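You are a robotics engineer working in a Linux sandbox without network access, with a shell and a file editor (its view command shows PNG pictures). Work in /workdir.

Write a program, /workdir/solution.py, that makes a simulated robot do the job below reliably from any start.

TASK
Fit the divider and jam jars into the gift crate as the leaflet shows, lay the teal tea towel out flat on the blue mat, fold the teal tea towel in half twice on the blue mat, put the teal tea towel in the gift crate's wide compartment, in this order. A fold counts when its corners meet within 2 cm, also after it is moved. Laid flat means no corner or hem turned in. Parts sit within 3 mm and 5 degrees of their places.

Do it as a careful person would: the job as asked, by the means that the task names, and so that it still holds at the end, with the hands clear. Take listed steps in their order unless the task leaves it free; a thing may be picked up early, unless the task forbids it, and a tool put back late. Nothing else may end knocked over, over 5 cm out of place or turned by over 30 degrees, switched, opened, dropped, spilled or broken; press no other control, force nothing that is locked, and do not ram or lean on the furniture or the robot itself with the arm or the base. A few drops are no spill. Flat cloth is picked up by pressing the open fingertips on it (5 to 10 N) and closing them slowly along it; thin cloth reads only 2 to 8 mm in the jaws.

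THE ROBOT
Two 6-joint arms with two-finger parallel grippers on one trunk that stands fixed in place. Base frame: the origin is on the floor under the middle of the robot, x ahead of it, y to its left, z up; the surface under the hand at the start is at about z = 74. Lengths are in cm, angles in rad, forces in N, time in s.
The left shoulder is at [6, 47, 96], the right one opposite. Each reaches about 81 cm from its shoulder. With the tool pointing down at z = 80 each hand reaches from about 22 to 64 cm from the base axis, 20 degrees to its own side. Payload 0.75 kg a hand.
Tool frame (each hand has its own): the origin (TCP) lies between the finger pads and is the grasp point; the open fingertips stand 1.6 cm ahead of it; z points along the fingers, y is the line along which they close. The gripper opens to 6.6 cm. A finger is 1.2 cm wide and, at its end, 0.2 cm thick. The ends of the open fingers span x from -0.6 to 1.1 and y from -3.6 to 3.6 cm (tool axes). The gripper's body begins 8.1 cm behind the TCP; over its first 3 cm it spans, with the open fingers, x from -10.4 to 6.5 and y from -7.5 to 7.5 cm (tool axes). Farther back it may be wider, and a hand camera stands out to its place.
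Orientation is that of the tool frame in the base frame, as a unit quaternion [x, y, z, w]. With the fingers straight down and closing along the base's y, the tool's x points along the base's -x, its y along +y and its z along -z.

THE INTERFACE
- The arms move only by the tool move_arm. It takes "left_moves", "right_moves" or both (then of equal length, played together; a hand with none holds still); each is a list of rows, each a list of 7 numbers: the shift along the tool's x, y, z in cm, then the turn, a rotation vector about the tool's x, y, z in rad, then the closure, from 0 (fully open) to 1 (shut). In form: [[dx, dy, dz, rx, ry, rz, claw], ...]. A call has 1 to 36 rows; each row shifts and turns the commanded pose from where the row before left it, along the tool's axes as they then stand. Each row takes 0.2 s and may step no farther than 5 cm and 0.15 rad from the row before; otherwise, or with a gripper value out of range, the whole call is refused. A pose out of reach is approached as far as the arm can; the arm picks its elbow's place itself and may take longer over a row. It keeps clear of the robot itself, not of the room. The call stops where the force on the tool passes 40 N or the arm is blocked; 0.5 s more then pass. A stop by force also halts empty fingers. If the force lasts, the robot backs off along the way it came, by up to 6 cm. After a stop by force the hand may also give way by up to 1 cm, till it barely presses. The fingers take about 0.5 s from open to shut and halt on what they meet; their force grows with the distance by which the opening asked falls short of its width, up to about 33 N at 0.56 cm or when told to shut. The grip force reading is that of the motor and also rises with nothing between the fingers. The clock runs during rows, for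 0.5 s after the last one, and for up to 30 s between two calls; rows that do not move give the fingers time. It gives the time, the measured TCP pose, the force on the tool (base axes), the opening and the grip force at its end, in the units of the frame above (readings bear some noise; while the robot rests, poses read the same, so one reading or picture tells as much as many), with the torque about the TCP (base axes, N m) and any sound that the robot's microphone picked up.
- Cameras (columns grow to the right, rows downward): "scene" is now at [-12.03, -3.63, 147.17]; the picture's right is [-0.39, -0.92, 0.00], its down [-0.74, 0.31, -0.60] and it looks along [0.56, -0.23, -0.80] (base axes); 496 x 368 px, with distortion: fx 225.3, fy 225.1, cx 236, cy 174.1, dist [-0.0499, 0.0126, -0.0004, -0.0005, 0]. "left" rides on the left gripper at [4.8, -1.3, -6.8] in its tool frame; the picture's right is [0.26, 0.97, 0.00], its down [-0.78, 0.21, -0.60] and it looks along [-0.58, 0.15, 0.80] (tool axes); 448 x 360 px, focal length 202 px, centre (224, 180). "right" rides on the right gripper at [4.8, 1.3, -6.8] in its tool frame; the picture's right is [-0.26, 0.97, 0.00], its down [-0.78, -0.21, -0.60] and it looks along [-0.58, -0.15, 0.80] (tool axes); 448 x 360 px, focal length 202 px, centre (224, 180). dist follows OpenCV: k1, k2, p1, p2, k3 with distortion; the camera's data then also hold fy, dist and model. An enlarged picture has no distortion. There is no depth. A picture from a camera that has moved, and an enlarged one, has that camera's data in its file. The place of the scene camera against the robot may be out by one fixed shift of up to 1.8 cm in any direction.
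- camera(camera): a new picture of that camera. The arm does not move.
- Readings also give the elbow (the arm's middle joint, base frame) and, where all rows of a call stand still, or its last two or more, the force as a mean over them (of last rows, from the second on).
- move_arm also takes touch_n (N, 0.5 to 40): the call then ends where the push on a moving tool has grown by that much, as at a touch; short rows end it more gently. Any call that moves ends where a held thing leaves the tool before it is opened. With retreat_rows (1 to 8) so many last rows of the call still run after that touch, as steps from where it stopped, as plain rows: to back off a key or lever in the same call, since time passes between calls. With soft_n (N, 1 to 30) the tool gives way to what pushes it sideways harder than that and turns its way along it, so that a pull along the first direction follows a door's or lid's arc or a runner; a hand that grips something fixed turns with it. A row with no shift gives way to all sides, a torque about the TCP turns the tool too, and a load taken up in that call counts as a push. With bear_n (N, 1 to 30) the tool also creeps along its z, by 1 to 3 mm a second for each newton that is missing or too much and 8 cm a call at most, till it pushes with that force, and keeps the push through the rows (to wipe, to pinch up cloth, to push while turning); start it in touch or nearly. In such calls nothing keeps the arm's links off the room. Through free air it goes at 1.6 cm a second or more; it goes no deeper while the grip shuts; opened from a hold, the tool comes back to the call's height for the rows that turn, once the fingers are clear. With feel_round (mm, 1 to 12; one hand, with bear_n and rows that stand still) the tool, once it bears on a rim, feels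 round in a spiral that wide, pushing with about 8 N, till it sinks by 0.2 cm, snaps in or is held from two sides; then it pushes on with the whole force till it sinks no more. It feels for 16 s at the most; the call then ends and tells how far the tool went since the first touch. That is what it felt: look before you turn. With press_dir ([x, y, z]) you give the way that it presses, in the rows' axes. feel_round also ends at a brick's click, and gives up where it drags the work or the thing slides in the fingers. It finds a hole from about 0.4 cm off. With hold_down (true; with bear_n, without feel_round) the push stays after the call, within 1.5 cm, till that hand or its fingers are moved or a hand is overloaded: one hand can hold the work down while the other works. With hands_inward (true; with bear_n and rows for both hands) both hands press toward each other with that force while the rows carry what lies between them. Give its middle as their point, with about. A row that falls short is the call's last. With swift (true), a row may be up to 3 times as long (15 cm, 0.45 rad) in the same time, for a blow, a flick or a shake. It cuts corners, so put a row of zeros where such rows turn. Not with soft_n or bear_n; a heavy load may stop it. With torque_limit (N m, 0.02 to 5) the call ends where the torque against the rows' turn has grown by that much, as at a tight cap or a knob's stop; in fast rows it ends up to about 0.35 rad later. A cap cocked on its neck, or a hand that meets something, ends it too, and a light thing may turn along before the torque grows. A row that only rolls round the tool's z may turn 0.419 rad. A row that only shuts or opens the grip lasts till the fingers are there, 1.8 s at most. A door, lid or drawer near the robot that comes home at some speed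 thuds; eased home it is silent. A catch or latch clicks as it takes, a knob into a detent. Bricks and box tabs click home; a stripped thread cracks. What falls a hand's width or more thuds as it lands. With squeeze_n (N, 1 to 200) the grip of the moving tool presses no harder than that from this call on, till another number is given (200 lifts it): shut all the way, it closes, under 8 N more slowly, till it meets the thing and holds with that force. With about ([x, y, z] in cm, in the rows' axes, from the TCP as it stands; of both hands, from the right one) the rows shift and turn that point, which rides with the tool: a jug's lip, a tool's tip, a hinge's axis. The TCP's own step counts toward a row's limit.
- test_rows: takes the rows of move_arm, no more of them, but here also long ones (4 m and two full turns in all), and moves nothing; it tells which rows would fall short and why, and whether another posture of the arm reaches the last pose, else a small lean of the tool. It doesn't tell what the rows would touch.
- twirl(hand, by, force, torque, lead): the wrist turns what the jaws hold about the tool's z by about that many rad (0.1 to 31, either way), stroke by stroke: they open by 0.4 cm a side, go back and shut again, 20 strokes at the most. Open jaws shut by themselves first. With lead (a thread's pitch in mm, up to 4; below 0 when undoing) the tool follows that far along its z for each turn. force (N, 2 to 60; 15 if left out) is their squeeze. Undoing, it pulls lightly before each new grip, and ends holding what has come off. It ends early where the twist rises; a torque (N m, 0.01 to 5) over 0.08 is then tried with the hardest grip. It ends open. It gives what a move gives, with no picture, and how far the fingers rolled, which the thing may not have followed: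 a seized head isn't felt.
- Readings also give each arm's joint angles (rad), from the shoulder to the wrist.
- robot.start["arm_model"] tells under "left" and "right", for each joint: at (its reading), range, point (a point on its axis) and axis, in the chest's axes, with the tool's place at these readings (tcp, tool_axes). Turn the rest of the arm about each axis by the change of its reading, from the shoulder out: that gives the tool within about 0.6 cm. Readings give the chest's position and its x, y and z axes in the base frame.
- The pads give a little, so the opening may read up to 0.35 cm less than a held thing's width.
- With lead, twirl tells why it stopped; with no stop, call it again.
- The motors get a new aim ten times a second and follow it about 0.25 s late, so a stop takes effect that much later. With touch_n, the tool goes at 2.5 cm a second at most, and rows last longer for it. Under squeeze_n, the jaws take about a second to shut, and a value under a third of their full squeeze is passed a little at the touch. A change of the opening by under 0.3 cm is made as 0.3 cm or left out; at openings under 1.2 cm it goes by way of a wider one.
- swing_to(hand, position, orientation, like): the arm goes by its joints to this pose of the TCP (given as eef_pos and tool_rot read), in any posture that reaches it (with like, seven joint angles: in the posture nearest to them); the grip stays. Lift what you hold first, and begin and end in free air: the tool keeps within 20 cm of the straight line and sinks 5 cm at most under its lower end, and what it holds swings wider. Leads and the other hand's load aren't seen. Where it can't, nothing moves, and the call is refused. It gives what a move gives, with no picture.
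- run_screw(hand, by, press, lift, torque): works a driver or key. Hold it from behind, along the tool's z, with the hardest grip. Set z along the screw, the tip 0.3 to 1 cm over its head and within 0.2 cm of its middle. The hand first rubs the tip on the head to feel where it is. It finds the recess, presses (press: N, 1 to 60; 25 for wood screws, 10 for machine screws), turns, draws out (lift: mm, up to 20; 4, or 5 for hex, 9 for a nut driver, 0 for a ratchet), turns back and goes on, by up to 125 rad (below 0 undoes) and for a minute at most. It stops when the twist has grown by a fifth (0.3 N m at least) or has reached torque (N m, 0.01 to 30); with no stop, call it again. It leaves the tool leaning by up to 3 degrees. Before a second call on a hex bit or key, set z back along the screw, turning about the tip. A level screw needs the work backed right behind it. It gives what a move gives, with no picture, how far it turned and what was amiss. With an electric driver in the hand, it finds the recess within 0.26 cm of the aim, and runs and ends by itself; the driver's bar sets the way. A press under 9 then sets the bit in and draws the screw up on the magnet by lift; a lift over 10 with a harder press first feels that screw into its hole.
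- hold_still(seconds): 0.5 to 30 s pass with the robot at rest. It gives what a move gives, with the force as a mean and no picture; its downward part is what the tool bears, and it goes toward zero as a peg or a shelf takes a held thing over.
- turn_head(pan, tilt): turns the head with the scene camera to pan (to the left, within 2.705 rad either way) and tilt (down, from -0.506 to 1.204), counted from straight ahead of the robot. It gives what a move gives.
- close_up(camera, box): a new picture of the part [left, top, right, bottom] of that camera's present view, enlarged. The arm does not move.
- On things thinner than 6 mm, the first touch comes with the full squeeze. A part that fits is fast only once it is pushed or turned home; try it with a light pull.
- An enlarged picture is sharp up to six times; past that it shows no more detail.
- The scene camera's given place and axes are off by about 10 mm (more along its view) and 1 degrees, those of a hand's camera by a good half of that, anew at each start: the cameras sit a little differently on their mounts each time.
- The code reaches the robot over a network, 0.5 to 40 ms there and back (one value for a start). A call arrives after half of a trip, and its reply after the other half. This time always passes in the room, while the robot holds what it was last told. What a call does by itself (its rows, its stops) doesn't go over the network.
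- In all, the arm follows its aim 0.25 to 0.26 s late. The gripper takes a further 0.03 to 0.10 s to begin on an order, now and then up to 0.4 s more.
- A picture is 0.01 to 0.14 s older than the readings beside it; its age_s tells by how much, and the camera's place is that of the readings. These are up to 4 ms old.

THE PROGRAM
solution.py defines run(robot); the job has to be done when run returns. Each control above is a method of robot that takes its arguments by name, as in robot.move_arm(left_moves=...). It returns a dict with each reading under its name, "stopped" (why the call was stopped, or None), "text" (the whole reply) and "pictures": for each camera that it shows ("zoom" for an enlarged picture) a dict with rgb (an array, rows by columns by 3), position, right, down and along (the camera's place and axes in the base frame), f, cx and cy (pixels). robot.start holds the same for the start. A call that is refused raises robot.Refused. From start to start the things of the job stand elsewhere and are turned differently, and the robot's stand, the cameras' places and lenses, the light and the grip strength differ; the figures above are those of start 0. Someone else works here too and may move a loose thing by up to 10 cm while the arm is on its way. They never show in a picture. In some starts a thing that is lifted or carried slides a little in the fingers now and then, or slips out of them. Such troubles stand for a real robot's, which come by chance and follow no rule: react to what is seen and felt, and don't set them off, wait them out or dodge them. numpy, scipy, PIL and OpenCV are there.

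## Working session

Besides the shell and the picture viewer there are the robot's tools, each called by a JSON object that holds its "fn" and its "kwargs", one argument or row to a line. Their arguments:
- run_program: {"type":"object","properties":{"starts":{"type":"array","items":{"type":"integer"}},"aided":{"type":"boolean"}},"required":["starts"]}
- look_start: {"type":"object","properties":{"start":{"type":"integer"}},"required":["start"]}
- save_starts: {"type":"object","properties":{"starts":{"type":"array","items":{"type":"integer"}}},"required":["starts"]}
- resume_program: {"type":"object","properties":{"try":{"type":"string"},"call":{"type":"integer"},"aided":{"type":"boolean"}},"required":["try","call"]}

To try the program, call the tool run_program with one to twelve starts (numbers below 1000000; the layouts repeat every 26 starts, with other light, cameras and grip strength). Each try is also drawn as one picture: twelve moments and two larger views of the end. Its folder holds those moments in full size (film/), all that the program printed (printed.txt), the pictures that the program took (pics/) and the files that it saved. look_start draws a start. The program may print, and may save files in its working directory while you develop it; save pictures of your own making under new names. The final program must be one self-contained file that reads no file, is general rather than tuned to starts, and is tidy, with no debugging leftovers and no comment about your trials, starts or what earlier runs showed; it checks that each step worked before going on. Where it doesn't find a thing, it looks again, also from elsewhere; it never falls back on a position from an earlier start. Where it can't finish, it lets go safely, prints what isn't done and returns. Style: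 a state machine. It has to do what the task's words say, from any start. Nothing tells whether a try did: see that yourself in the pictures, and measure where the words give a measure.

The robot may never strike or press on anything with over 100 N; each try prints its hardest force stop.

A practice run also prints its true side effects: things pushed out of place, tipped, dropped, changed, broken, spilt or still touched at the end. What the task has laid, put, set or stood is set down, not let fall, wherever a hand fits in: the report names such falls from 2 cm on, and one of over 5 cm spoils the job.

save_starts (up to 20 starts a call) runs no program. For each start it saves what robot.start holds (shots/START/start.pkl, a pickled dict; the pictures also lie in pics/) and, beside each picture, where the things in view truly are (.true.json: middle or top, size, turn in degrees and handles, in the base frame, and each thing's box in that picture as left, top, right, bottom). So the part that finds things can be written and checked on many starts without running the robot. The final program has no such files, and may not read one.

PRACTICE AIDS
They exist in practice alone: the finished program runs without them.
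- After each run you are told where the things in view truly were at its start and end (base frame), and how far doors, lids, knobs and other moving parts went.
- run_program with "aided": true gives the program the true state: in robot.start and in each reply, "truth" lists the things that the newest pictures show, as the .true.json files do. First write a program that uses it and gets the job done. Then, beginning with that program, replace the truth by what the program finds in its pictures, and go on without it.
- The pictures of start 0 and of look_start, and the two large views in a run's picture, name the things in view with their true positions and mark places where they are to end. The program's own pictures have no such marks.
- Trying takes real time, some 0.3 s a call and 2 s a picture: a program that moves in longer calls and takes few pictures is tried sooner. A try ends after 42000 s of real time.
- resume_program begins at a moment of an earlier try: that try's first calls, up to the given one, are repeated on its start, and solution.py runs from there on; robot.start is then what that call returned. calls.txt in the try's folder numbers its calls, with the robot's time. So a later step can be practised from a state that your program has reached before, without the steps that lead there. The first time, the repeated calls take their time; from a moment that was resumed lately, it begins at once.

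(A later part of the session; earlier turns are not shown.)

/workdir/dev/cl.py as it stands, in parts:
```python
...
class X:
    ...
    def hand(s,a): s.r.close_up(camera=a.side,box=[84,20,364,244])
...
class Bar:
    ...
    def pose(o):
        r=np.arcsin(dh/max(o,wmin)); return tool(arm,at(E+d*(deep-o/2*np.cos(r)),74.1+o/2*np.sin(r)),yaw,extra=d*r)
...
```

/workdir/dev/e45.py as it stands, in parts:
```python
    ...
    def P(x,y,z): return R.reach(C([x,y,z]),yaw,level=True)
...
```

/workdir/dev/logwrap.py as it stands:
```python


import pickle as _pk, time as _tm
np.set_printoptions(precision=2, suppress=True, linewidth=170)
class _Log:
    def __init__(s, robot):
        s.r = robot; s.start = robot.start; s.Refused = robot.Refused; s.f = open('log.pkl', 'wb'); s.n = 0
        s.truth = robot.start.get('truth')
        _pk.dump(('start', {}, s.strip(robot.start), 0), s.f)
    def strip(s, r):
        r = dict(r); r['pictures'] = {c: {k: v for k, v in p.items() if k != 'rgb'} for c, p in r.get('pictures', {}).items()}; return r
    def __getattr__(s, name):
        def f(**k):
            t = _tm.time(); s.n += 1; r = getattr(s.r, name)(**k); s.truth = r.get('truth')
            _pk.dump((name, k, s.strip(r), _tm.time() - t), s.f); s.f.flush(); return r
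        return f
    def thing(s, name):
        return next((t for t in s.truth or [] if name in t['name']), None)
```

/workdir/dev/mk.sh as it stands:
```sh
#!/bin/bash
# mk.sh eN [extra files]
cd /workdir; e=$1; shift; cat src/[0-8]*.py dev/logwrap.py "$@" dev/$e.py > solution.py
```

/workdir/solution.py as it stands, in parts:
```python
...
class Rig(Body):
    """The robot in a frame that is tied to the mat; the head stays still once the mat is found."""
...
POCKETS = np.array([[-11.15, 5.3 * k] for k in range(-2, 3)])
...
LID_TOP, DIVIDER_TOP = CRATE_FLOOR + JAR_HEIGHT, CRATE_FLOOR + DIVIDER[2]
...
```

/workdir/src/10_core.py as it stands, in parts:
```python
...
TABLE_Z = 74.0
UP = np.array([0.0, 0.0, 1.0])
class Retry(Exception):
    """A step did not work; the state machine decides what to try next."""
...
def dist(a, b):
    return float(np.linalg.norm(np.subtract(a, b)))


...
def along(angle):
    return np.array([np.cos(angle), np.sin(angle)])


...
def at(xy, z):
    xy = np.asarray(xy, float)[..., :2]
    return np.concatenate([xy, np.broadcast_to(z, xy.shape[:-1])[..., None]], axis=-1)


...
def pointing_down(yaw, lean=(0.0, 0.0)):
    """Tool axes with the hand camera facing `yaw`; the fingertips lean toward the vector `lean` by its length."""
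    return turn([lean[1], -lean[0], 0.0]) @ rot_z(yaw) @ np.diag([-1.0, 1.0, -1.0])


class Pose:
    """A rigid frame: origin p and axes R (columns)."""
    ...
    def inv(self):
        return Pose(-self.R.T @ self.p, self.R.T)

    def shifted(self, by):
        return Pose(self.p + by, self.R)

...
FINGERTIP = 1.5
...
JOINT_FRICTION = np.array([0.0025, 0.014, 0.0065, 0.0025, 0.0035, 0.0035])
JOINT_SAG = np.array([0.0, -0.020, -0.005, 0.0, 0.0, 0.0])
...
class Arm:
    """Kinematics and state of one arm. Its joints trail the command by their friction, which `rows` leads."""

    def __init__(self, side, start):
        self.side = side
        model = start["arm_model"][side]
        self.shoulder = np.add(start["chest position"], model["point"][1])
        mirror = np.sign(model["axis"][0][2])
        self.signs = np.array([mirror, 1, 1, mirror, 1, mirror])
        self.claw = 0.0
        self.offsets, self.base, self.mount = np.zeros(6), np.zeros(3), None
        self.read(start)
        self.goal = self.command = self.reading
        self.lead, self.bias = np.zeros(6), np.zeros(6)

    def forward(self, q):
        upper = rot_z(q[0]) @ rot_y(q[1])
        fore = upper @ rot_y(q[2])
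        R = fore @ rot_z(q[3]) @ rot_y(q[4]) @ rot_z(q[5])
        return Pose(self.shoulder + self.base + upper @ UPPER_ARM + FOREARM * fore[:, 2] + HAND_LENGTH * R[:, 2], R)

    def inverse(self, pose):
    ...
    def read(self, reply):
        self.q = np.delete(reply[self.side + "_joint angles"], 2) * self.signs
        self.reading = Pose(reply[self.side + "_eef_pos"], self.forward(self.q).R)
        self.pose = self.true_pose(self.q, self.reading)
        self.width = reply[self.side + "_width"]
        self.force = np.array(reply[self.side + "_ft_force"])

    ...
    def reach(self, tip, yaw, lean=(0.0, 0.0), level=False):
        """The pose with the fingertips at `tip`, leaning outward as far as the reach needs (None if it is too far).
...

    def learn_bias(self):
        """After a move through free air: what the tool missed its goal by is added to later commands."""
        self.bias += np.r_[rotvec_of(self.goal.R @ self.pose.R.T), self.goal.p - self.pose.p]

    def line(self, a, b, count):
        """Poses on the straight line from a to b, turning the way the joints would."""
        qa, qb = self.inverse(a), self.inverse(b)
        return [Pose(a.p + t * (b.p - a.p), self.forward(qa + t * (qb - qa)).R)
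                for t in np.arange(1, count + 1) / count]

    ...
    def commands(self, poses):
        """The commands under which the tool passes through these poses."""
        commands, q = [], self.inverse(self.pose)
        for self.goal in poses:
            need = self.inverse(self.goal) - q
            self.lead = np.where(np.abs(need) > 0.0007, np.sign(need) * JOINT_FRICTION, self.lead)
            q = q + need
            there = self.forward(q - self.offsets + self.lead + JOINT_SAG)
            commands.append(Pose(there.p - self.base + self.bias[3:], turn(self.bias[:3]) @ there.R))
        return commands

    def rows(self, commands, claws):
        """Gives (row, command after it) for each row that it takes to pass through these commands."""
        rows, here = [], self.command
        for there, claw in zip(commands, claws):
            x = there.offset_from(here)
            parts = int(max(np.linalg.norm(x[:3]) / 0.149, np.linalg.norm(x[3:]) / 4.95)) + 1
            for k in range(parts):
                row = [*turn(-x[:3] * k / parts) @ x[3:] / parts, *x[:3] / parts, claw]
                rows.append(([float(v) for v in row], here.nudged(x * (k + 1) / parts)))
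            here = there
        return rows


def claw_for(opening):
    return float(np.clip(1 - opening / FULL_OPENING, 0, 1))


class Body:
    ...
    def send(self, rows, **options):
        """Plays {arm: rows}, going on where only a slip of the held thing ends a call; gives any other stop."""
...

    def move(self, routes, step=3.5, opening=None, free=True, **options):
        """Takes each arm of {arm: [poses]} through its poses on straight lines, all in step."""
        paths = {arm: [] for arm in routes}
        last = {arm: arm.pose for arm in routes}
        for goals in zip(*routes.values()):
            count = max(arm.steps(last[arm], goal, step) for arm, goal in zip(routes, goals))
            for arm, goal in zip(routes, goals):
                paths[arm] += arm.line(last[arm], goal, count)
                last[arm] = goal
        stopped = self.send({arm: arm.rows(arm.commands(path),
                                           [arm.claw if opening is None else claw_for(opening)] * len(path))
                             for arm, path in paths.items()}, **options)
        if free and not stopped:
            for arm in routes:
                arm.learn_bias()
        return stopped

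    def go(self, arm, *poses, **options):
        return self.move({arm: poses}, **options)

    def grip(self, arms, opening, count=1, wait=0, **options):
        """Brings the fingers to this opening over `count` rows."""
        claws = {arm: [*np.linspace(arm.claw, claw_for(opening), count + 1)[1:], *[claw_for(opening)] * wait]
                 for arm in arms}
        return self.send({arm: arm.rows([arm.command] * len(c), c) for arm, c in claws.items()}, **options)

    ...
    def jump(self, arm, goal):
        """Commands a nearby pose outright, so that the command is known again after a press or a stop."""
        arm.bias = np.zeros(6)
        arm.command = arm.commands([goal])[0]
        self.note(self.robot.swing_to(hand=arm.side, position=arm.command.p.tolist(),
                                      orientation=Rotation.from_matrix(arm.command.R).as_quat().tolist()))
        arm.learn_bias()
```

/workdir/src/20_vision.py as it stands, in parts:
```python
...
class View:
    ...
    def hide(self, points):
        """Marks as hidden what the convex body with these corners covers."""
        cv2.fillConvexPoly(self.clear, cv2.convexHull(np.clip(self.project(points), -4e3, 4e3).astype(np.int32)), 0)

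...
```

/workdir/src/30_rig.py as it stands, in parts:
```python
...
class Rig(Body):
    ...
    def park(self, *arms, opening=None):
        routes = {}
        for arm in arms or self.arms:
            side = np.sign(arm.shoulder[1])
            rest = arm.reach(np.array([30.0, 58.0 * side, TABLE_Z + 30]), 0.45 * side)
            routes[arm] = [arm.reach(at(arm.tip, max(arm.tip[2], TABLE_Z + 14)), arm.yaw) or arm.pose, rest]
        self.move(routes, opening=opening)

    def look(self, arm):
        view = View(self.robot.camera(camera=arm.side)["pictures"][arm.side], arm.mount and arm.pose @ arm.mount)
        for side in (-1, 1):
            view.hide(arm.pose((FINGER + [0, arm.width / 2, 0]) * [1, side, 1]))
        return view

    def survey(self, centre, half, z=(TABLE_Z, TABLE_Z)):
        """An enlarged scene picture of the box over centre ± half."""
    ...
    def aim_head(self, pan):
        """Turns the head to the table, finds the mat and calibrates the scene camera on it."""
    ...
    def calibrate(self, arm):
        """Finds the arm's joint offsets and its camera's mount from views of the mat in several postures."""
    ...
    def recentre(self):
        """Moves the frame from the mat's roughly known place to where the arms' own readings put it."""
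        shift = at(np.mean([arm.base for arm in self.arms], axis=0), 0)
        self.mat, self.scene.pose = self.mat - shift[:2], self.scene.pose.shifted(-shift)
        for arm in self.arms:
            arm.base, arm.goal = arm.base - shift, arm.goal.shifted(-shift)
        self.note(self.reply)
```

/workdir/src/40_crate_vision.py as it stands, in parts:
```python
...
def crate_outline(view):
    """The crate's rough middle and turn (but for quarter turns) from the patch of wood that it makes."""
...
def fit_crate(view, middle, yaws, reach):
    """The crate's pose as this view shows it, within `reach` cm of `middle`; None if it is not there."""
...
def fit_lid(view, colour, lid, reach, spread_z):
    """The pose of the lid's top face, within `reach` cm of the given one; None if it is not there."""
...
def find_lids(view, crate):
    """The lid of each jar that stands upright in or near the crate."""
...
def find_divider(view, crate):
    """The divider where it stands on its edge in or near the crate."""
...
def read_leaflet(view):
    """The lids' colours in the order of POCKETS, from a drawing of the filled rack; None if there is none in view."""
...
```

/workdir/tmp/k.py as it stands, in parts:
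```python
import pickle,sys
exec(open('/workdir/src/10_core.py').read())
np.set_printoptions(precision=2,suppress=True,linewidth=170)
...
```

```bash
cd /workdir; cp src/10_core.py dev/core_old.py; python3 - <<'E'
p='src/10_core.py'; s=open(p).read()
s=s.replace('''    """Kinematics and state of one arm. Its joints trail the command by their friction, which `rows` leads."""''','''    """Kinematics and state of one arm. Its joints trail the command by sag and friction, which it learns and leads."""''')
s=s.replace('''        self.lead, self.bias = np.zeros(6), np.zeros(6)
''','''        self.way, self.lag = np.zeros(6), np.c_[JOINT_SAG, JOINT_FRICTION]
        self.doubt = np.array([np.diag([0.01, 0.3 * f]) ** 2 for f in JOINT_FRICTION])
''')
i=s.index('    def learn_bias'); j=s.index('    def line(')
s=s[:i]+'''    def learn_lag(self, noise):
        """After a move through free air: a Kalman update of each joint's sag and friction from what it fell short by."""
        h = np.c_[np.ones(6), self.way]
        ph = np.einsum("jab,jb->ja", self.doubt, h)
        gain = ph / (np.sum(ph * h, axis=1) + noise ** 2)[:, None]
        self.lag = self.lag + gain * (self.inverse(self.goal) - self.inverse(self.pose))[:, None]
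        self.doubt = self.doubt - gain[:, :, None] * ph[:, None]

'''+s[j:]
i=s.index('        commands, q = [], self.inverse(self.pose)'); j=s.index('    def rows(')
s=s[:i]+'''        commands, q = [], self.inverse(self.pose)
        self.doubt = self.doubt + np.diag([0.0007 + 0.0003 * dist(self.pose.p, poses[-1].p), 0.0002]) ** 2
        for self.goal in poses:
            need = self.inverse(self.goal) - q
            self.way = np.where(np.abs(need) > 0.001, np.sign(need), self.way)
            q = q + need
            commands.append(self.forward(q - self.offsets + self.lag[:, 0] + self.way * self.lag[:, 1]).shifted(-self.base))
        return commands

'''+s[j:]
s=s.replace("def move(self, routes, step=3.5, opening=None, free=True, **options):","def move(self, routes, step=3.5, opening=None, free=True, settle=0, **options):")
s=s.replace('''        stopped = self.send({arm: arm.rows(arm.commands(path),
                                           [arm.claw if opening is None else claw_for(opening)] * len(path))
                             for arm, path in paths.items()}, **options)
        if free and not stopped:
            for arm in routes:
                arm.learn_bias()
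''','''        stopped = self.send({arm: arm.rows(arm.commands(path + path[-1:] * settle),
                                           itertools.repeat(arm.claw if opening is None else claw_for(opening)))
                             for arm, path in paths.items()}, **options)
        if free and not stopped:
            for arm in routes:
                arm.learn_lag(0.0007 if settle else 0.0015 * step)
''')
s=s.replace('''        arm.bias = np.zeros(6)
''','').replace("        arm.learn_bias()","        arm.learn_lag(0.003)")
open(p,'w').write(s)
E
cat > dev/e46.py <<'E'
def run(robot):
    r=_Log(robot); g=Rig(r); R=g.right; g.park(opening=6.6); rng=np.random.default_rng(1)
    g.jump(R,R.pose)
    for settle in (3,3,0,6):
      for c in((30,-45),(55,-40)):
        g.go(R,R.reach(at(c,95),.8),settle=settle); E=[]; T=[]
        for k in range(4):
            p=at(c+rng.uniform(-5,5,2),92); g.go(R,R.reach(p+[0,0,2],.8),R.reach(p,.8),step=2,settle=settle); e=[R.pose.p-R.goal.p]
            p[:2]+=rng.uniform(-.3,.3,2)
            for dz in(.8,1.3,1.9):
                g.go(R,R.reach(p-[0,0,dz],.8),step=.4,settle=settle); e.append(R.pose.p-R.goal.p)
            p0=R.pose.p; g.grip([R],6.6,4); e.append(R.pose.p-p0); E.append(e)
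        print(settle,c,'rms mm',(10*np.sqrt((np.array(E)**2).mean(0))).round(1).tolist())
      print('   ',(R.lag*1000).T.round(1).tolist())
E
bash dev/mk.sh e46
```

```text
(no output)
```

{"fn": "run_program", "kwargs": {
  "starts": [4003,209]
}}

```text
start 4003: the program ran to its end; ended at 282 s after 170 calls; force stops 0; side effects: none; picture: runs/079_start4003/film.png
truly, at the start (base frame, cm): crate divider middle [42.4, -44.3, 77.0], turned -66.0 degrees; strawberry jam jar middle [51.3, -53.2, 78.0], turned -66.0 degrees; quince jam jar middle [52.6, -45.5, 78.0], turned -66.0 degrees; gooseberry jam jar middle [43.1, -56.9, 78.0], turned -66.0 degrees; rhubarb jam jar middle [36.5, -52.8, 78.0], turned -66.0 degrees; blackberry jam jar middle [44.6, -49.2, 78.0], turned -66.0 degrees; teal tea towel middle [43.6, 19.4, 75.5], its own corners [[57.0, 7.0, 74.1], [64.3, 22.5, 74.1], [24.9, 14.0, 74.1], [35.2, 6.5, 74.1]], 37% lying open; blue mat top [45.0, -7.0, 74.0], turned -90.0 degrees; gift crate's wide compartment top [44.9, -49.8, 74.6], turned -66.0 degrees; gift crate middle [43.4, -46.6, 76.1], turned -66.0 degrees
truly, at the end (base frame, cm): crate divider middle [42.4, -44.3, 77.0], turned -66.0 degrees; strawberry jam jar middle [51.3, -53.2, 78.0], turned -66.0 degrees; quince jam jar middle [52.6, -45.5, 78.0], turned -66.0 degrees; gooseberry jam jar middle [43.1, -56.9, 78.0], turned -66.0 degrees; rhubarb jam jar middle [36.5, -52.8, 78.0], turned -66.0 degrees; blackberry jam jar middle [44.6, -49.2, 78.0], turned -66.0 degrees; teal tea towel middle [43.6, 19.4, 75.5], its own corners [[57.0, 7.0, 74.1], [64.3, 22.5, 74.1], [24.9, 14.0, 74.1], [35.2, 6.5, 74.1]], 37% lying open; blue mat top [45.0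, -7.0, 74.0], turned -90.0 degrees; gift crate's wide compartment top [44.9, -49.8, 74.6], turned -66.0 degrees; gift crate middle [43.4, -46.6, 76.1], turned -66.0 degrees; jam gift leaflet middle [77.3, -23.0, 87.3], turned -90.0 degrees
3 (30, -45) rms mm [[0.6, 1.2, 0.8], [0.5, 0.9, 1.2], [0.3, 0.6, 0.2], [0.3, 0.8, 1.1], [0.0, 0.0, 0.0]]
3 (55, -40) rms mm [[1.5, 1.4, 3.1], [0.8, 1.0, 1.9], [0.8, 1.0, 1.6], [1.2, 0.5, 2.1], [0.0, 0.0, 0.0]]
    [[-1.0, -20.1, -8.3, 1.3, -0.7, 0.7], [1.9, 15.5, 9.2, 1.7, 4.8, 0.6]]
3 (30, -45) rms mm [[1.8, 0.8, 1.9], [0.7, 0.8, 0.6], [0.6, 0.7, 0.6], [0.5, 0.8, 1.1], [0.1, 0.0, 0.1]]
3 (55, -40) rms mm [[0.7, 1.6, 1.8], [1.5, 0.8, 2.5], [1.0, 0.7, 2.2], [1.1, 0.7, 2.0], [0.0, 0.0, 0.0]]
    [[-2.9, -19.3, -3.2, 6.2, -0.6, -3.7], [2.4, 12.4, 9.1, 0.7, 7.0, 3.0]]
0 (30, -45) rms mm [[1.2, 1.9, 1.3], [0.8, 0.7, 1.3], [0.7, 1.0, 0.6], [0.5, 0.6, 0.6], [0.2, 0.1, 0.3]]
0 (55, -40) rms mm [[1.2, 0.8, 2.0], [0.6, 0.6, 1.7], [0.8, 0.5, 0.8], [0.6, 0.2, 1.5], [0.2, 0.2, 0.3]]
    [[0.2, -19.0, 0.3, 3.5, -6.1, 2.2], [2.2, 11.9, 7.4, 0.6, 2.0, 1.2]]
6 (30, -45) rms mm [[1.0, 0.8, 0.8], [0.8, 0.3, 0.6], [0.7, 0.8, 0.5], [0.6, 0.5, 0.4], [0.0, 0.0, 0.0]]
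6 (55, -40) rms mm [[2.1, 0.9, 2.8], [1.9, 0.9, 3.2], [0.9, 0.6, 1.6], [0.7, 0.9, 2.6], [0.0, 0.0, 0.0]]
    [[1.1, -20.8, -7.4, 2.1, -1.5, 3.6], [2.1, 14.2, 13.5, -0.1, 5.9, 2.4]]

start 209: the program ran to its end; ended at 287 s after 170 calls; force stops 0; side effects: none; picture: runs/079_start209/film.png
truly, at the start (base frame, cm): crate divider middle [37.8, -46.5, 77.0], turned -14.0 degrees; strawberry jam jar middle [50.3, -44.9, 78.0], turned -14.0 degrees; quince jam jar middle [45.0, -39.2, 78.0], turned -14.0 degrees; gooseberry jam jar middle [48.2, -53.7, 78.0], turned -14.0 degrees; rhubarb jam jar middle [40.8, -56.3, 78.0], turned -14.0 degrees; blackberry jam jar middle [42.9, -47.8, 78.0], turned -14.0 degrees; teal tea towel middle [44.0, 20.8, 75.5], its own corners [[54.7, 6.0, 74.1], [65.0, 19.7, 74.1], [24.6, 19.6, 74.1], [32.3, 9.9, 74.1]], 37% lying open; blue mat top [45.0, -7.0, 74.0], turned -90.0 degrees; gift crate's wide compartment top [43.7, -47.9, 74.6], turned -14.0 degrees; gift crate middle [40.2, -47.1, 76.1], turned -14.0 degrees
truly, at the end (base frame, cm): crate divider middle [37.8, -46.5, 77.0], turned -14.0 degrees; strawberry jam jar middle [50.3, -44.9, 78.0], turned -14.0 degrees; quince jam jar middle [45.0, -39.2, 78.0], turned -14.0 degrees; gooseberry jam jar middle [48.2, -53.7, 78.0], turned -14.0 degrees; rhubarb jam jar middle [40.8, -56.3, 78.0], turned -14.0 degrees; blackberry jam jar middle [42.9, -47.8, 78.0], turned -14.0 degrees; teal tea towel middle [44.0, 20.8, 75.5], its own corners [[54.7, 6.0, 74.1], [65.0, 19.7, 74.1], [24.6, 19.6, 74.1], [32.3, 9.9, 74.1]], 37% lying open; blue mat top [45.0, -7.0, 74.0], turned -90.0 degrees; gift crate's wide compartment top [43.7, -47.9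, 74.6], turned -14.0 degrees; gift crate middle [40.2, -47.1, 76.1], turned -14.0 degrees; jam gift leaflet middle [80.4, -23.3, 87.3], turned -81.0 degrees
3 (30, -45) rms mm [[0.5, 1.4, 1.7], [0.5, 0.5, 0.6], [0.8, 0.5, 1.5], [0.4, 0.4, 0.9], [0.0, 0.0, 0.0]]
3 (55, -40) rms mm [[1.3, 1.3, 4.6], [0.5, 0.5, 0.7], [0.9, 0.8, 1.3], [0.7, 0.8, 4.2], [0.0, 0.0, 0.0]]
    [[1.5, -18.9, -8.0, 0.2, 1.1, 2.6], [2.1, 15.2, 6.6, 0.8, 4.8, 2.0]]
3 (30, -45) rms mm [[1.1, 1.5, 0.8], [0.5, 1.2, 0.6], [0.6, 1.0, 0.9], [0.7, 0.2, 0.3], [0.0, 0.0, 0.0]]
3 (55, -40) rms mm [[1.2, 1.5, 2.9], [0.9, 0.2, 2.1], [0.5, 0.7, 1.9], [0.9, 0.7, 1.7], [0.0, 0.0, 0.0]]
    [[3.4, -20.7, -2.4, 1.6, -3.7, 0.7], [2.4, 15.7, 1.3, 0.8, 1.2, 1.8]]
0 (30, -45) rms mm [[1.0, 0.9, 1.2], [0.5, 0.7, 0.7], [0.8, 0.7, 1.0], [0.5, 0.8, 0.5], [0.1, 0.1, 0.2]]
0 (55, -40) rms mm [[1.4, 2.5, 3.0], [1.0, 1.0, 2.0], [0.8, 0.9, 1.5], [0.9, 1.2, 1.0], [0.0, 0.2, 0.1]]
    [[2.8, -20.0, -0.3, -2.0, -4.4, 1.5], [1.1, 16.6, 2.9, 0.9, 1.6, 2.2]]
6 (30, -45) rms mm [[0.7, 0.9, 1.0], [0.4, 0.3, 1.2], [0.5, 0.5, 0.9], [0.3, 0.4, 0.6], [0.1, 0.0, 0.0]]
6 (55, -40) rms mm [[1.3, 0.8, 3.0], [2.2, 1.3, 1.3], [0.8, 1.1, 1.2], [0.3, 0.5, 1.1], [0.0, 0.0, 0.0]]
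    [[-1.1, -17.4, -11.7, -4.3, 8.9, 3.7], [2.4, 19.6, 3.1, 1.1, 5.3, 2.0]]
```

```bash
cd /workdir; python3 - <<'E'
p='src/10_core.py'; s=open(p).read()
s=s.replace("free=True, settle=0, **options","free=True, **options").replace("arm.commands(path + path[-1:] * settle)","arm.commands(path)")
s=s.replace("arm.learn_lag(0.0007 if settle else 0.0015 * step)","arm.learn_lag()").replace("arm.learn_lag(0.003)","arm.learn_lag()").replace("def learn_lag(self, noise)","def learn_lag(self)").replace("noise ** 2","0.002 ** 2")
s=s.replace("np.diag([0.0007 + 0.0003 * dist(self.pose.p, poses[-1].p), 0.0002]) ** 2","np.diag([0.0015 + 0.0002 * dist(self.pose.p, poses[-1].p), 0.0]) ** 2")
open(p,'w').write(s)
E
cat > src/50_packer.py <<'E'


# ---------------------------------------------------------------- divider and jars

GRIP_DEPTH = 1.5
CARRY_TOP = LID_TOP + 0.9


class Packer(Rig):
    """Fits the parts into the crate with the right hand. Their poses (top faces) are kept in the crate's frame."""

    def __init__(self, robot):
        super().__init__(robot)
        self.plan = self.crate = self.divider = None
        self.lids = {}

    def read_plan(self):
        self.park(self.right)
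        for y in (-15, -40, 10, 35):
            self.plan = read_leaflet(self.survey(self.mat + [30, y], (5, 30), (TABLE_Z, TABLE_Z + 22)))
            if self.plan:
                return
        raise Retry("the leaflet could not be read")

    def survey_crate(self):
        self.park(self.right)
        outline = crate_outline(self.survey((48, -20), (28, 55)))
        if outline is None:
            raise Retry("the crate is not in view")
        middle, yaw = outline
        view = self.survey(middle, (22, 22), (TABLE_Z, TABLE_Z + LID_TOP))
        crate = fit_crate(view, middle, yaw + np.add.outer(np.arange(4) * np.pi / 2, np.linspace(-0.06, 0.06, 5)).ravel(), 1.6)
        if crate is None:
            raise Retry("the crate could not be made out")
        divider = find_divider(view, crate)
        self.crate, self.divider = crate, divider and crate.inv() @ divider
        self.lids = {colour: crate.inv() @ lid for colour, lid in find_lids(view, crate).items()}

    def sight_crate(self, view):
        """Corrects the crate's pose from a hand picture, so that it is right for the arm's present posture."""
        for lid in self.lids.values():
            view.hide((self.crate @ lid)(JAR_BODY))
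        view.hide((self.crate @ self.divider)(DIVIDER_BODY))
        crate = fit_crate(view, self.crate.p[:2], self.crate.yaw + np.array([-0.015, 0, 0.015]), 0.8)
        print('   crate %.2f' % fit_crate.share, crate and crate.p - self.crate.p)  # DBG
        self.crate = crate or self.crate
        return crate is not None

    def grasp_for(self, places, turns):
        """The tool's pose against a part's top face that best reaches it at all these places; the fingers close
        across the crate, turned from that by one of `turns`."""
        arm = self.right
        options = []
        for yaw, lean in itertools.product(np.add.outer([-np.pi / 2, np.pi / 2], turns).ravel(), np.arange(-0.4, 0.41, 0.05)):
            R = pointing_down(yaw, lean * along(yaw))
            grasp = Pose(-GRIP_DEPTH * UP - FINGERTIP * R[:, 2], R)
            margin = min(arm.margin(self.crate @ place @ grasp) for place in places)
            options.append((min(margin, 0.25) - 0.5 * abs(lean) - 0.1 * abs(np.cos(yaw)) + 0.01 * margin, margin, grasp))
        _, margin, grasp = max(options, key=lambda option: option[0] - 10 * (option[1] < 0.02))
        if margin < 0.02:
            raise Retry("a part is out of reach")
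        return grasp
E
cat > dev/e47.py <<'E'
def pack(v): return dict(rgb=v.rgb.astype(np.uint8),f=v.f,cx=v.centre[0],cy=v.centre[1],position=v.pose.p,right=v.pose.R[:,0],down=v.pose.R[:,1],along=v.pose.R[:,2])
def run(robot):
    r=_Log(robot); g=Packer(r); g.park(opening=6.6); g.aim_head(-0.05)
    for a in g.arms: g.calibrate(a); g.park(a)
    g.recentre(); g.read_plan(); g.survey_crate(); R=g.right; print(g.plan,list(g.lids))
    col='yellow'; place=Pose(at(POCKETS[1],LID_TOP)); lid=g.lids[col]; up=lambda P,h:P.shifted(UP*h)
    G=g.grasp_for([up(P,h) for P in(lid,place) for h in(0,8)],[-.6,-.3,0,.3,.6]); print(G.p,G.yaw)
    g.go(R,up(g.crate@lid@G,12),up(g.crate@lid@G,4),opening=5.8); v=g.look(R); L=fit_lid(v,col,g.crate@lid,.9,.1); print(L.p-(g.crate@lid).p)
    g.go(R,up(L@G,1.2),step=1.2); g.go(R,L@G,step=.6); g.grip([R],0); held=R.pose.inv()@L; del g.lids[col]
    g.go(R,up(L@G,8),up(g.crate@place@G,8),step=2.5)
    def sight():
        nonlocal held
        v=g.look(R); L=fit_lid(v,col,R.pose@held,.6,.15); held=R.pose.inv()@L; v.hide(L(JAR_BODY)); g.sight_crate(v); print('   held',held.p,'%.2f'%fit_lid.share)
    def goal(h,off=(0,0)): return g.crate@up(place,h).shifted(at(off,0))@held.inv()
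    def foot(): return g.crate.inv()((R.pose@held)([0,0,-6.8]))-at(POCKETS[1],.6)
    sight()
    for mode in(dict(),dict(feel_round=4)):
      for off in((0,0),(.15,0),(0,.15),(-.25,0),(0,-.25),(.35,0),(0,.35)):
        g.go(R,goal(3.6,off),step=1); sight(); g.go(R,goal(2.9,off),step=.4); g.go(R,goal(2.3,off),step=.4); f0=foot(); t0=g.reply['time_s']
        st=g.send({R:R.rows([R.command]*10,[1]*10)},bear_n=3,press_dir=(R.command.R.T@-UP).tolist(),**mode); f1=foot()
        print(mode,off,f0,'->',f1,R.force,round(g.reply['time_s']-t0,1),st or '',g.reply['text'][:170].split('\n')[0] if mode else '')
        g.jump(R,up(R.pose,.6)); g.go(R,up(R.pose,4.2-foot()[2]),step=1)
E
bash dev/mk.sh e47
```

```text
(no output)
```

{"fn": "run_program", "kwargs": {
  "starts": [209,0]
}}

```text
start 209: the program ran to its end; ended at 261 s after 152 calls; force stops 0; side effects: jc quince is still touched; picture: runs/080_start209/film.png
truly, at the start (base frame, cm): crate divider middle [37.8, -46.5, 77.0], turned -14.0 degrees; strawberry jam jar middle [50.3, -44.9, 78.0], turned -14.0 degrees; quince jam jar middle [45.0, -39.2, 78.0], turned -14.0 degrees; gooseberry jam jar middle [48.2, -53.7, 78.0], turned -14.0 degrees; rhubarb jam jar middle [40.8, -56.3, 78.0], turned -14.0 degrees; blackberry jam jar middle [42.9, -47.8, 78.0], turned -14.0 degrees; teal tea towel middle [44.0, 20.8, 75.5], its own corners [[54.7, 6.0, 74.1], [65.0, 19.7, 74.1], [24.6, 19.6, 74.1], [32.3, 9.9, 74.1]], 37% lying open; blue mat top [45.0, -7.0, 74.0], turned -90.0 degrees; gift crate's wide compartment top [43.7, -47.9, 74.6], turned -14.0 degrees; gift crate middle [40.2, -47.1, 76.1], turned -14.0 degrees
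truly, at the end (base frame, cm): crate divider middle [37.1, -46.8, 77.0], turned -13.0 degrees; strawberry jam jar middle [49.6, -45.1, 78.0], turned -13.0 degrees; quince jam jar middle [27.6, -50.4, 82.1], turned -10.0 degrees; gooseberry jam jar middle [47.6, -53.9, 78.0], turned -13.0 degrees; rhubarb jam jar middle [40.3, -56.6, 78.0], turned -13.0 degrees; blackberry jam jar middle [42.3, -48.0, 78.0], turned -13.0 degrees; teal tea towel middle [44.0, 20.8, 75.5], its own corners [[54.7, 6.0, 74.1], [65.0, 19.7, 74.1], [24.6, 19.6, 74.1], [32.3, 9.9, 74.1]], 37% lying open; blue mat top [45.0, -7.0, 74.0], turned -90.0 degrees; gift crate's wide compartment top [43.0, -48.2, 74.6], turned -13.0 degrees; gift crate middle [39.5, -47.4, 76.1], turned -13.0 degrees
 0.02] 0.91
{} (0, 0.15) [-0.03  0.17  2.34] -> [-0.05  0.14  1.61] [0.6 0.6 5.8] 2.6  
   crate 0.99 [0.   0.04 0.01]
   held [-0.13  0.01  0.04] 0.97
{} (-0.25, 0) [-0.38  0.08  2.37] -> [-0.33  0.12  2.06] [ 0.3 -1.7  6.6] 2.6  
   crate 1.00 [ 0.06 -0.05  0.07]
   held [-0.13 -0.    0.04] 0.88
{} (0, -0.25) [-0.05 -0.28  2.31] -> [ 0.06 -0.2   1.89] [0.6 1.8 8.8] 2.5  
   crate 1.00 [-0.08  0.02 -0.07]
   held [-0.11 -0.01 -0.02] 0.85
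{} (0.35, 0) [0.36 0.04 2.29] -> [0.41 0.03 2.09] [ 1.1  0.  10.2] 2.5  
   crate 1.00 [0.04 0.01 0.06]
   held [-0.12  0.    0.01] 0.94
{} (0, 0.35) [-0.13  0.38  2.32] -> [-0.05  0.37  2.02] [ 0.2 -0.1  7.1] 2.5  
   crate 1.00 [ 0.01 -0.02 -0.03]
   held [-0.13  0.01  0.01] 1.00
{'feel_round': 4} (0, 0) [-0.04 -0.07  2.28] -> [-0.14 -0.19  0.08] [12.6 -6.8 12.3] 22.7  time_s: 162.4
   crate 0.98 [-0.14 -0.06 -0.05]
   held [-0.1   0.   -0.01] 0.97
{'feel_round': 4} (0.15, 0) [ 0.13 -0.    2.22] -> [ 0.14 -0.09  0.08] [-3.3  0.8  5.3] 6.5 stopped in row 10 (right hand): it sank and bears again, or is held from two sides; the commanded pose is now the measured one time_s: 173.9
   crate 0.98 [-0.06  0.02  0.01]
   held [-0.1   0.02 -0.01] 0.97
{'feel_round': 4} (0, 0.15) [0.03 0.15 2.27] -> [-0.23 -0.36  0.08] [10.6  9.3  9.1] 22.6  time_s: 201.4
   crate 0.99 [-0.5  -0.16  0.02]
   held [-0.14  0.01  0.02] 1.00
{'feel_round': 4} (-0.25, 0) [-0.27 -0.04  2.27] -> [-0.08 -0.17  0.04] [-2.9  0.8  3.4] 7.0 stopped in row 10 (right hand): it sank and bears again, or is held from two sides; the commanded pose is now the measured one time_s: 213.5
   crate 1.00 [-0.03 -0.02  0.01]
   held [-0.17  0.01  0.05] 1.00
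{'feel_round': 4} (0, -0.25) [-0.09 -0.36  2.33] -> [ 0.14 -0.29  0.02] [-3.5  0.9  3.9] 7.9 stopped in row 10 (right hand): it sank and bears again, or is held from two sides; the commanded pose is now the measured one time_s: 226.3
   crate 1.00 [-0.02 -0.01 -0.01]
   held [-0.18  0.01  0.05] 1.00
{'feel_round': 4} (0.35, 0) [0.3  0.05 2.31] -> [0.26 0.03 0.  ] [-4.1  0.9  4.2] 6.6 stopped in row 10 (right hand): it sank and bears again, or is held from two sides; the commanded pose is now the measured one time_s: 237.8
   crate 0.97 [ 0.    0.03 -0.06]
   held [-0.14  0.01  0.02] 1.00
{'feel_round': 4} (0, 0.35) [-0.02  0.34  2.31] -> [ 0.28 -0.39  0.27] [-2.7  0.   6. ] 15.5 stopped in row 10 (right hand): it sank and bears again, or is held from two sides; the commanded pose is now the measured one time_s: 258.4

start 0: the program crashed; ended at 247 s after 140 calls; force stops 0; side effects: jc quince is still touched; picture: runs/080_start0/film.png
truly, at the start (base frame, cm): crate divider middle [51.5, -46.5, 77.0], turned 170.0 degrees; strawberry jam jar middle [39.1, -49.0, 78.0], turned 170.0 degrees; quince jam jar middle [44.8, -54.3, 78.0], turned 170.0 degrees; gooseberry jam jar middle [40.6, -40.1, 78.0], turned 170.0 degrees; rhubarb jam jar middle [47.7, -37.0, 78.0], turned 170.0 degrees; blackberry jam jar middle [46.2, -45.6, 78.0], turned 170.0 degrees; teal tea towel middle [45.3, 19.8, 75.5], its own corners [[56.1, 5.2, 74.1], [66.2, 19.0, 74.1], [25.9, 18.1, 74.1], [34.6, 8.8, 74.1]], 37% lying open; blue mat top [45.0, -7.0, 74.0], turned -90.0 degrees; gift crate's wide compartment top [45.5, -45.5, 74.6], turned 170.0 degrees; gift crate middle [49.0, -46.1, 76.1], turned 170.0 degrees
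truly, at the end (base frame, cm): crate divider middle [51.7, -46.5, 77.0], turned 170.0 degrees; strawberry jam jar middle [39.3, -49.0, 78.0], turned 170.0 degrees; quince jam jar middle [60.8, -43.3, 81.8], turned 171.0 degrees; gooseberry jam jar middle [40.8, -40.1, 78.0], turned 170.0 degrees; rhubarb jam jar middle [47.9, -36.9, 78.0], turned 170.0 degrees; blackberry jam jar middle [46.5, -45.6, 78.0], turned 170.0 degrees; teal tea towel middle [45.3, 19.8, 75.5], its own corners [[56.1, 5.2, 74.1], [66.2, 19.0, 74.1], [25.9, 18.1, 74.1], [34.6, 8.8, 74.1]], 37% lying open; blue mat top [45.0, -7.0, 74.0], turned -90.0 degrees; gift crate middle [49.2, -46.1, 76.1], turned 170.0 degrees; jam gift leaflet middle [78.0, -15.4, 87.3], turned -90.0 degrees
.7  5. ] 2.5  
   crate 0.80 [-0.01 -0.02  0.06]
   held [-0.2   0.03  0.13] 0.76
{} (0, -0.25) [ 0.03 -0.29  2.25] -> [ 0.04 -0.29  0.22] [5.2 0.2 3.5] 2.6  
   crate 0.86 [-0.03  0.02  0.01]
   held [-0.24  0.03  0.17] 0.71
{} (0.35, 0) [0.39 0.01 2.32] -> [0.31 0.02 1.87] [1.6 0.8 4.3] 2.5  
   crate 0.82 [ 0.04 -0.1   0.  ]
   held [-0.19  0.03  0.13] 0.74
{} (0, 0.35) [0.1  0.38 2.19] -> [-0.04  0.37  1.87] [-4.4 -0.1  7.1] 2.5  
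   crate 0.76 [-0.01  0.05 -0.01]
   held [-0.19  0.03  0.13] 0.74
{'feel_round': 4} (0, 0) [ 0.01 -0.09  2.33] -> [ 0.11 -0.36 -0.12] [-6.2 -2.8  6.7] 19.1  time_s: 158.2
   crate 0.88 [0.01 0.03 0.02]
   held [-0.25  0.03  0.18] 0.71
{'feel_round': 4} (0.15, 0) [0.36 0.05 2.01] -> [-0.28 -0.4  -0.15] [ 8.8 -1.7  8.9] 19.5  time_s: 182.8
   crate 0.80 [0.13 0.01 0.02]
   held [-0.19  0.04  0.12] 0.73
{'feel_round': 4} (0, 0.15) [0.03 0.18 2.24] -> [ 0.05 -0.87  0.13] [-6.4 -2.2  1.8] 18.1 stopped in row 10 (right hand): it sank and bears again, or is held from two sides; the commanded pose is now the measured one time_s: 206.1
   crate 0.70 [ 0.07 -0.    0.01]
   held [ 0.22  0.09 -0.12] 0.90
{'feel_round': 4} (-0.25, 0) [-0.25 -0.06  2.42] -> [-0.37 -0.3   1.62] [-6.6 -1.3  5.9] 17.3  time_s: 228.7
   crate 0.84 [ 0.34 -0.06 -0.06]
   held [ 0.12  0.1  -0.01] 0.84
{'feel_round': 4} (0, -0.25) [ 0.02 -0.31  2.31] -> [-0.02 -1.14  1.  ] [-15.  -1.  -1.] 10.9 stopped in row 10 (right hand): it sank and bears again, or is held from two sides; the commanded pose is now the measured one time_s: 244.2
Traceback (most recent call last):
  File "solution.py", line 889, in run
    g.go(R,goal(3.6,off),step=1); sight(); g.go(R,goal(2.9,off),step=.4); g.go(R,goal(2.3,off),step=.4); f0=foot(); t0=g.reply['time_s']
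                                  ~~~~~^^
  File "solution.py", line 883, in sight
    v=g.look(R); L=fit_lid(v,col,R.pose@held,.6,.15); held=R.pose.inv()@L; v.hide(L(JAR_BODY)); g.sight_crate(v); print('   held',held.p,'%.2f'%fit_lid.share)
                                                           ~~~~~~~~~~~~^~
  File "solution.py", line 80, in __matmul__
    return Pose(self.p + self.R @ other.p, self.R @ other.R)
                                  ^^^^^^^
AttributeError: 'NoneType' object has no attribute 'p'
```

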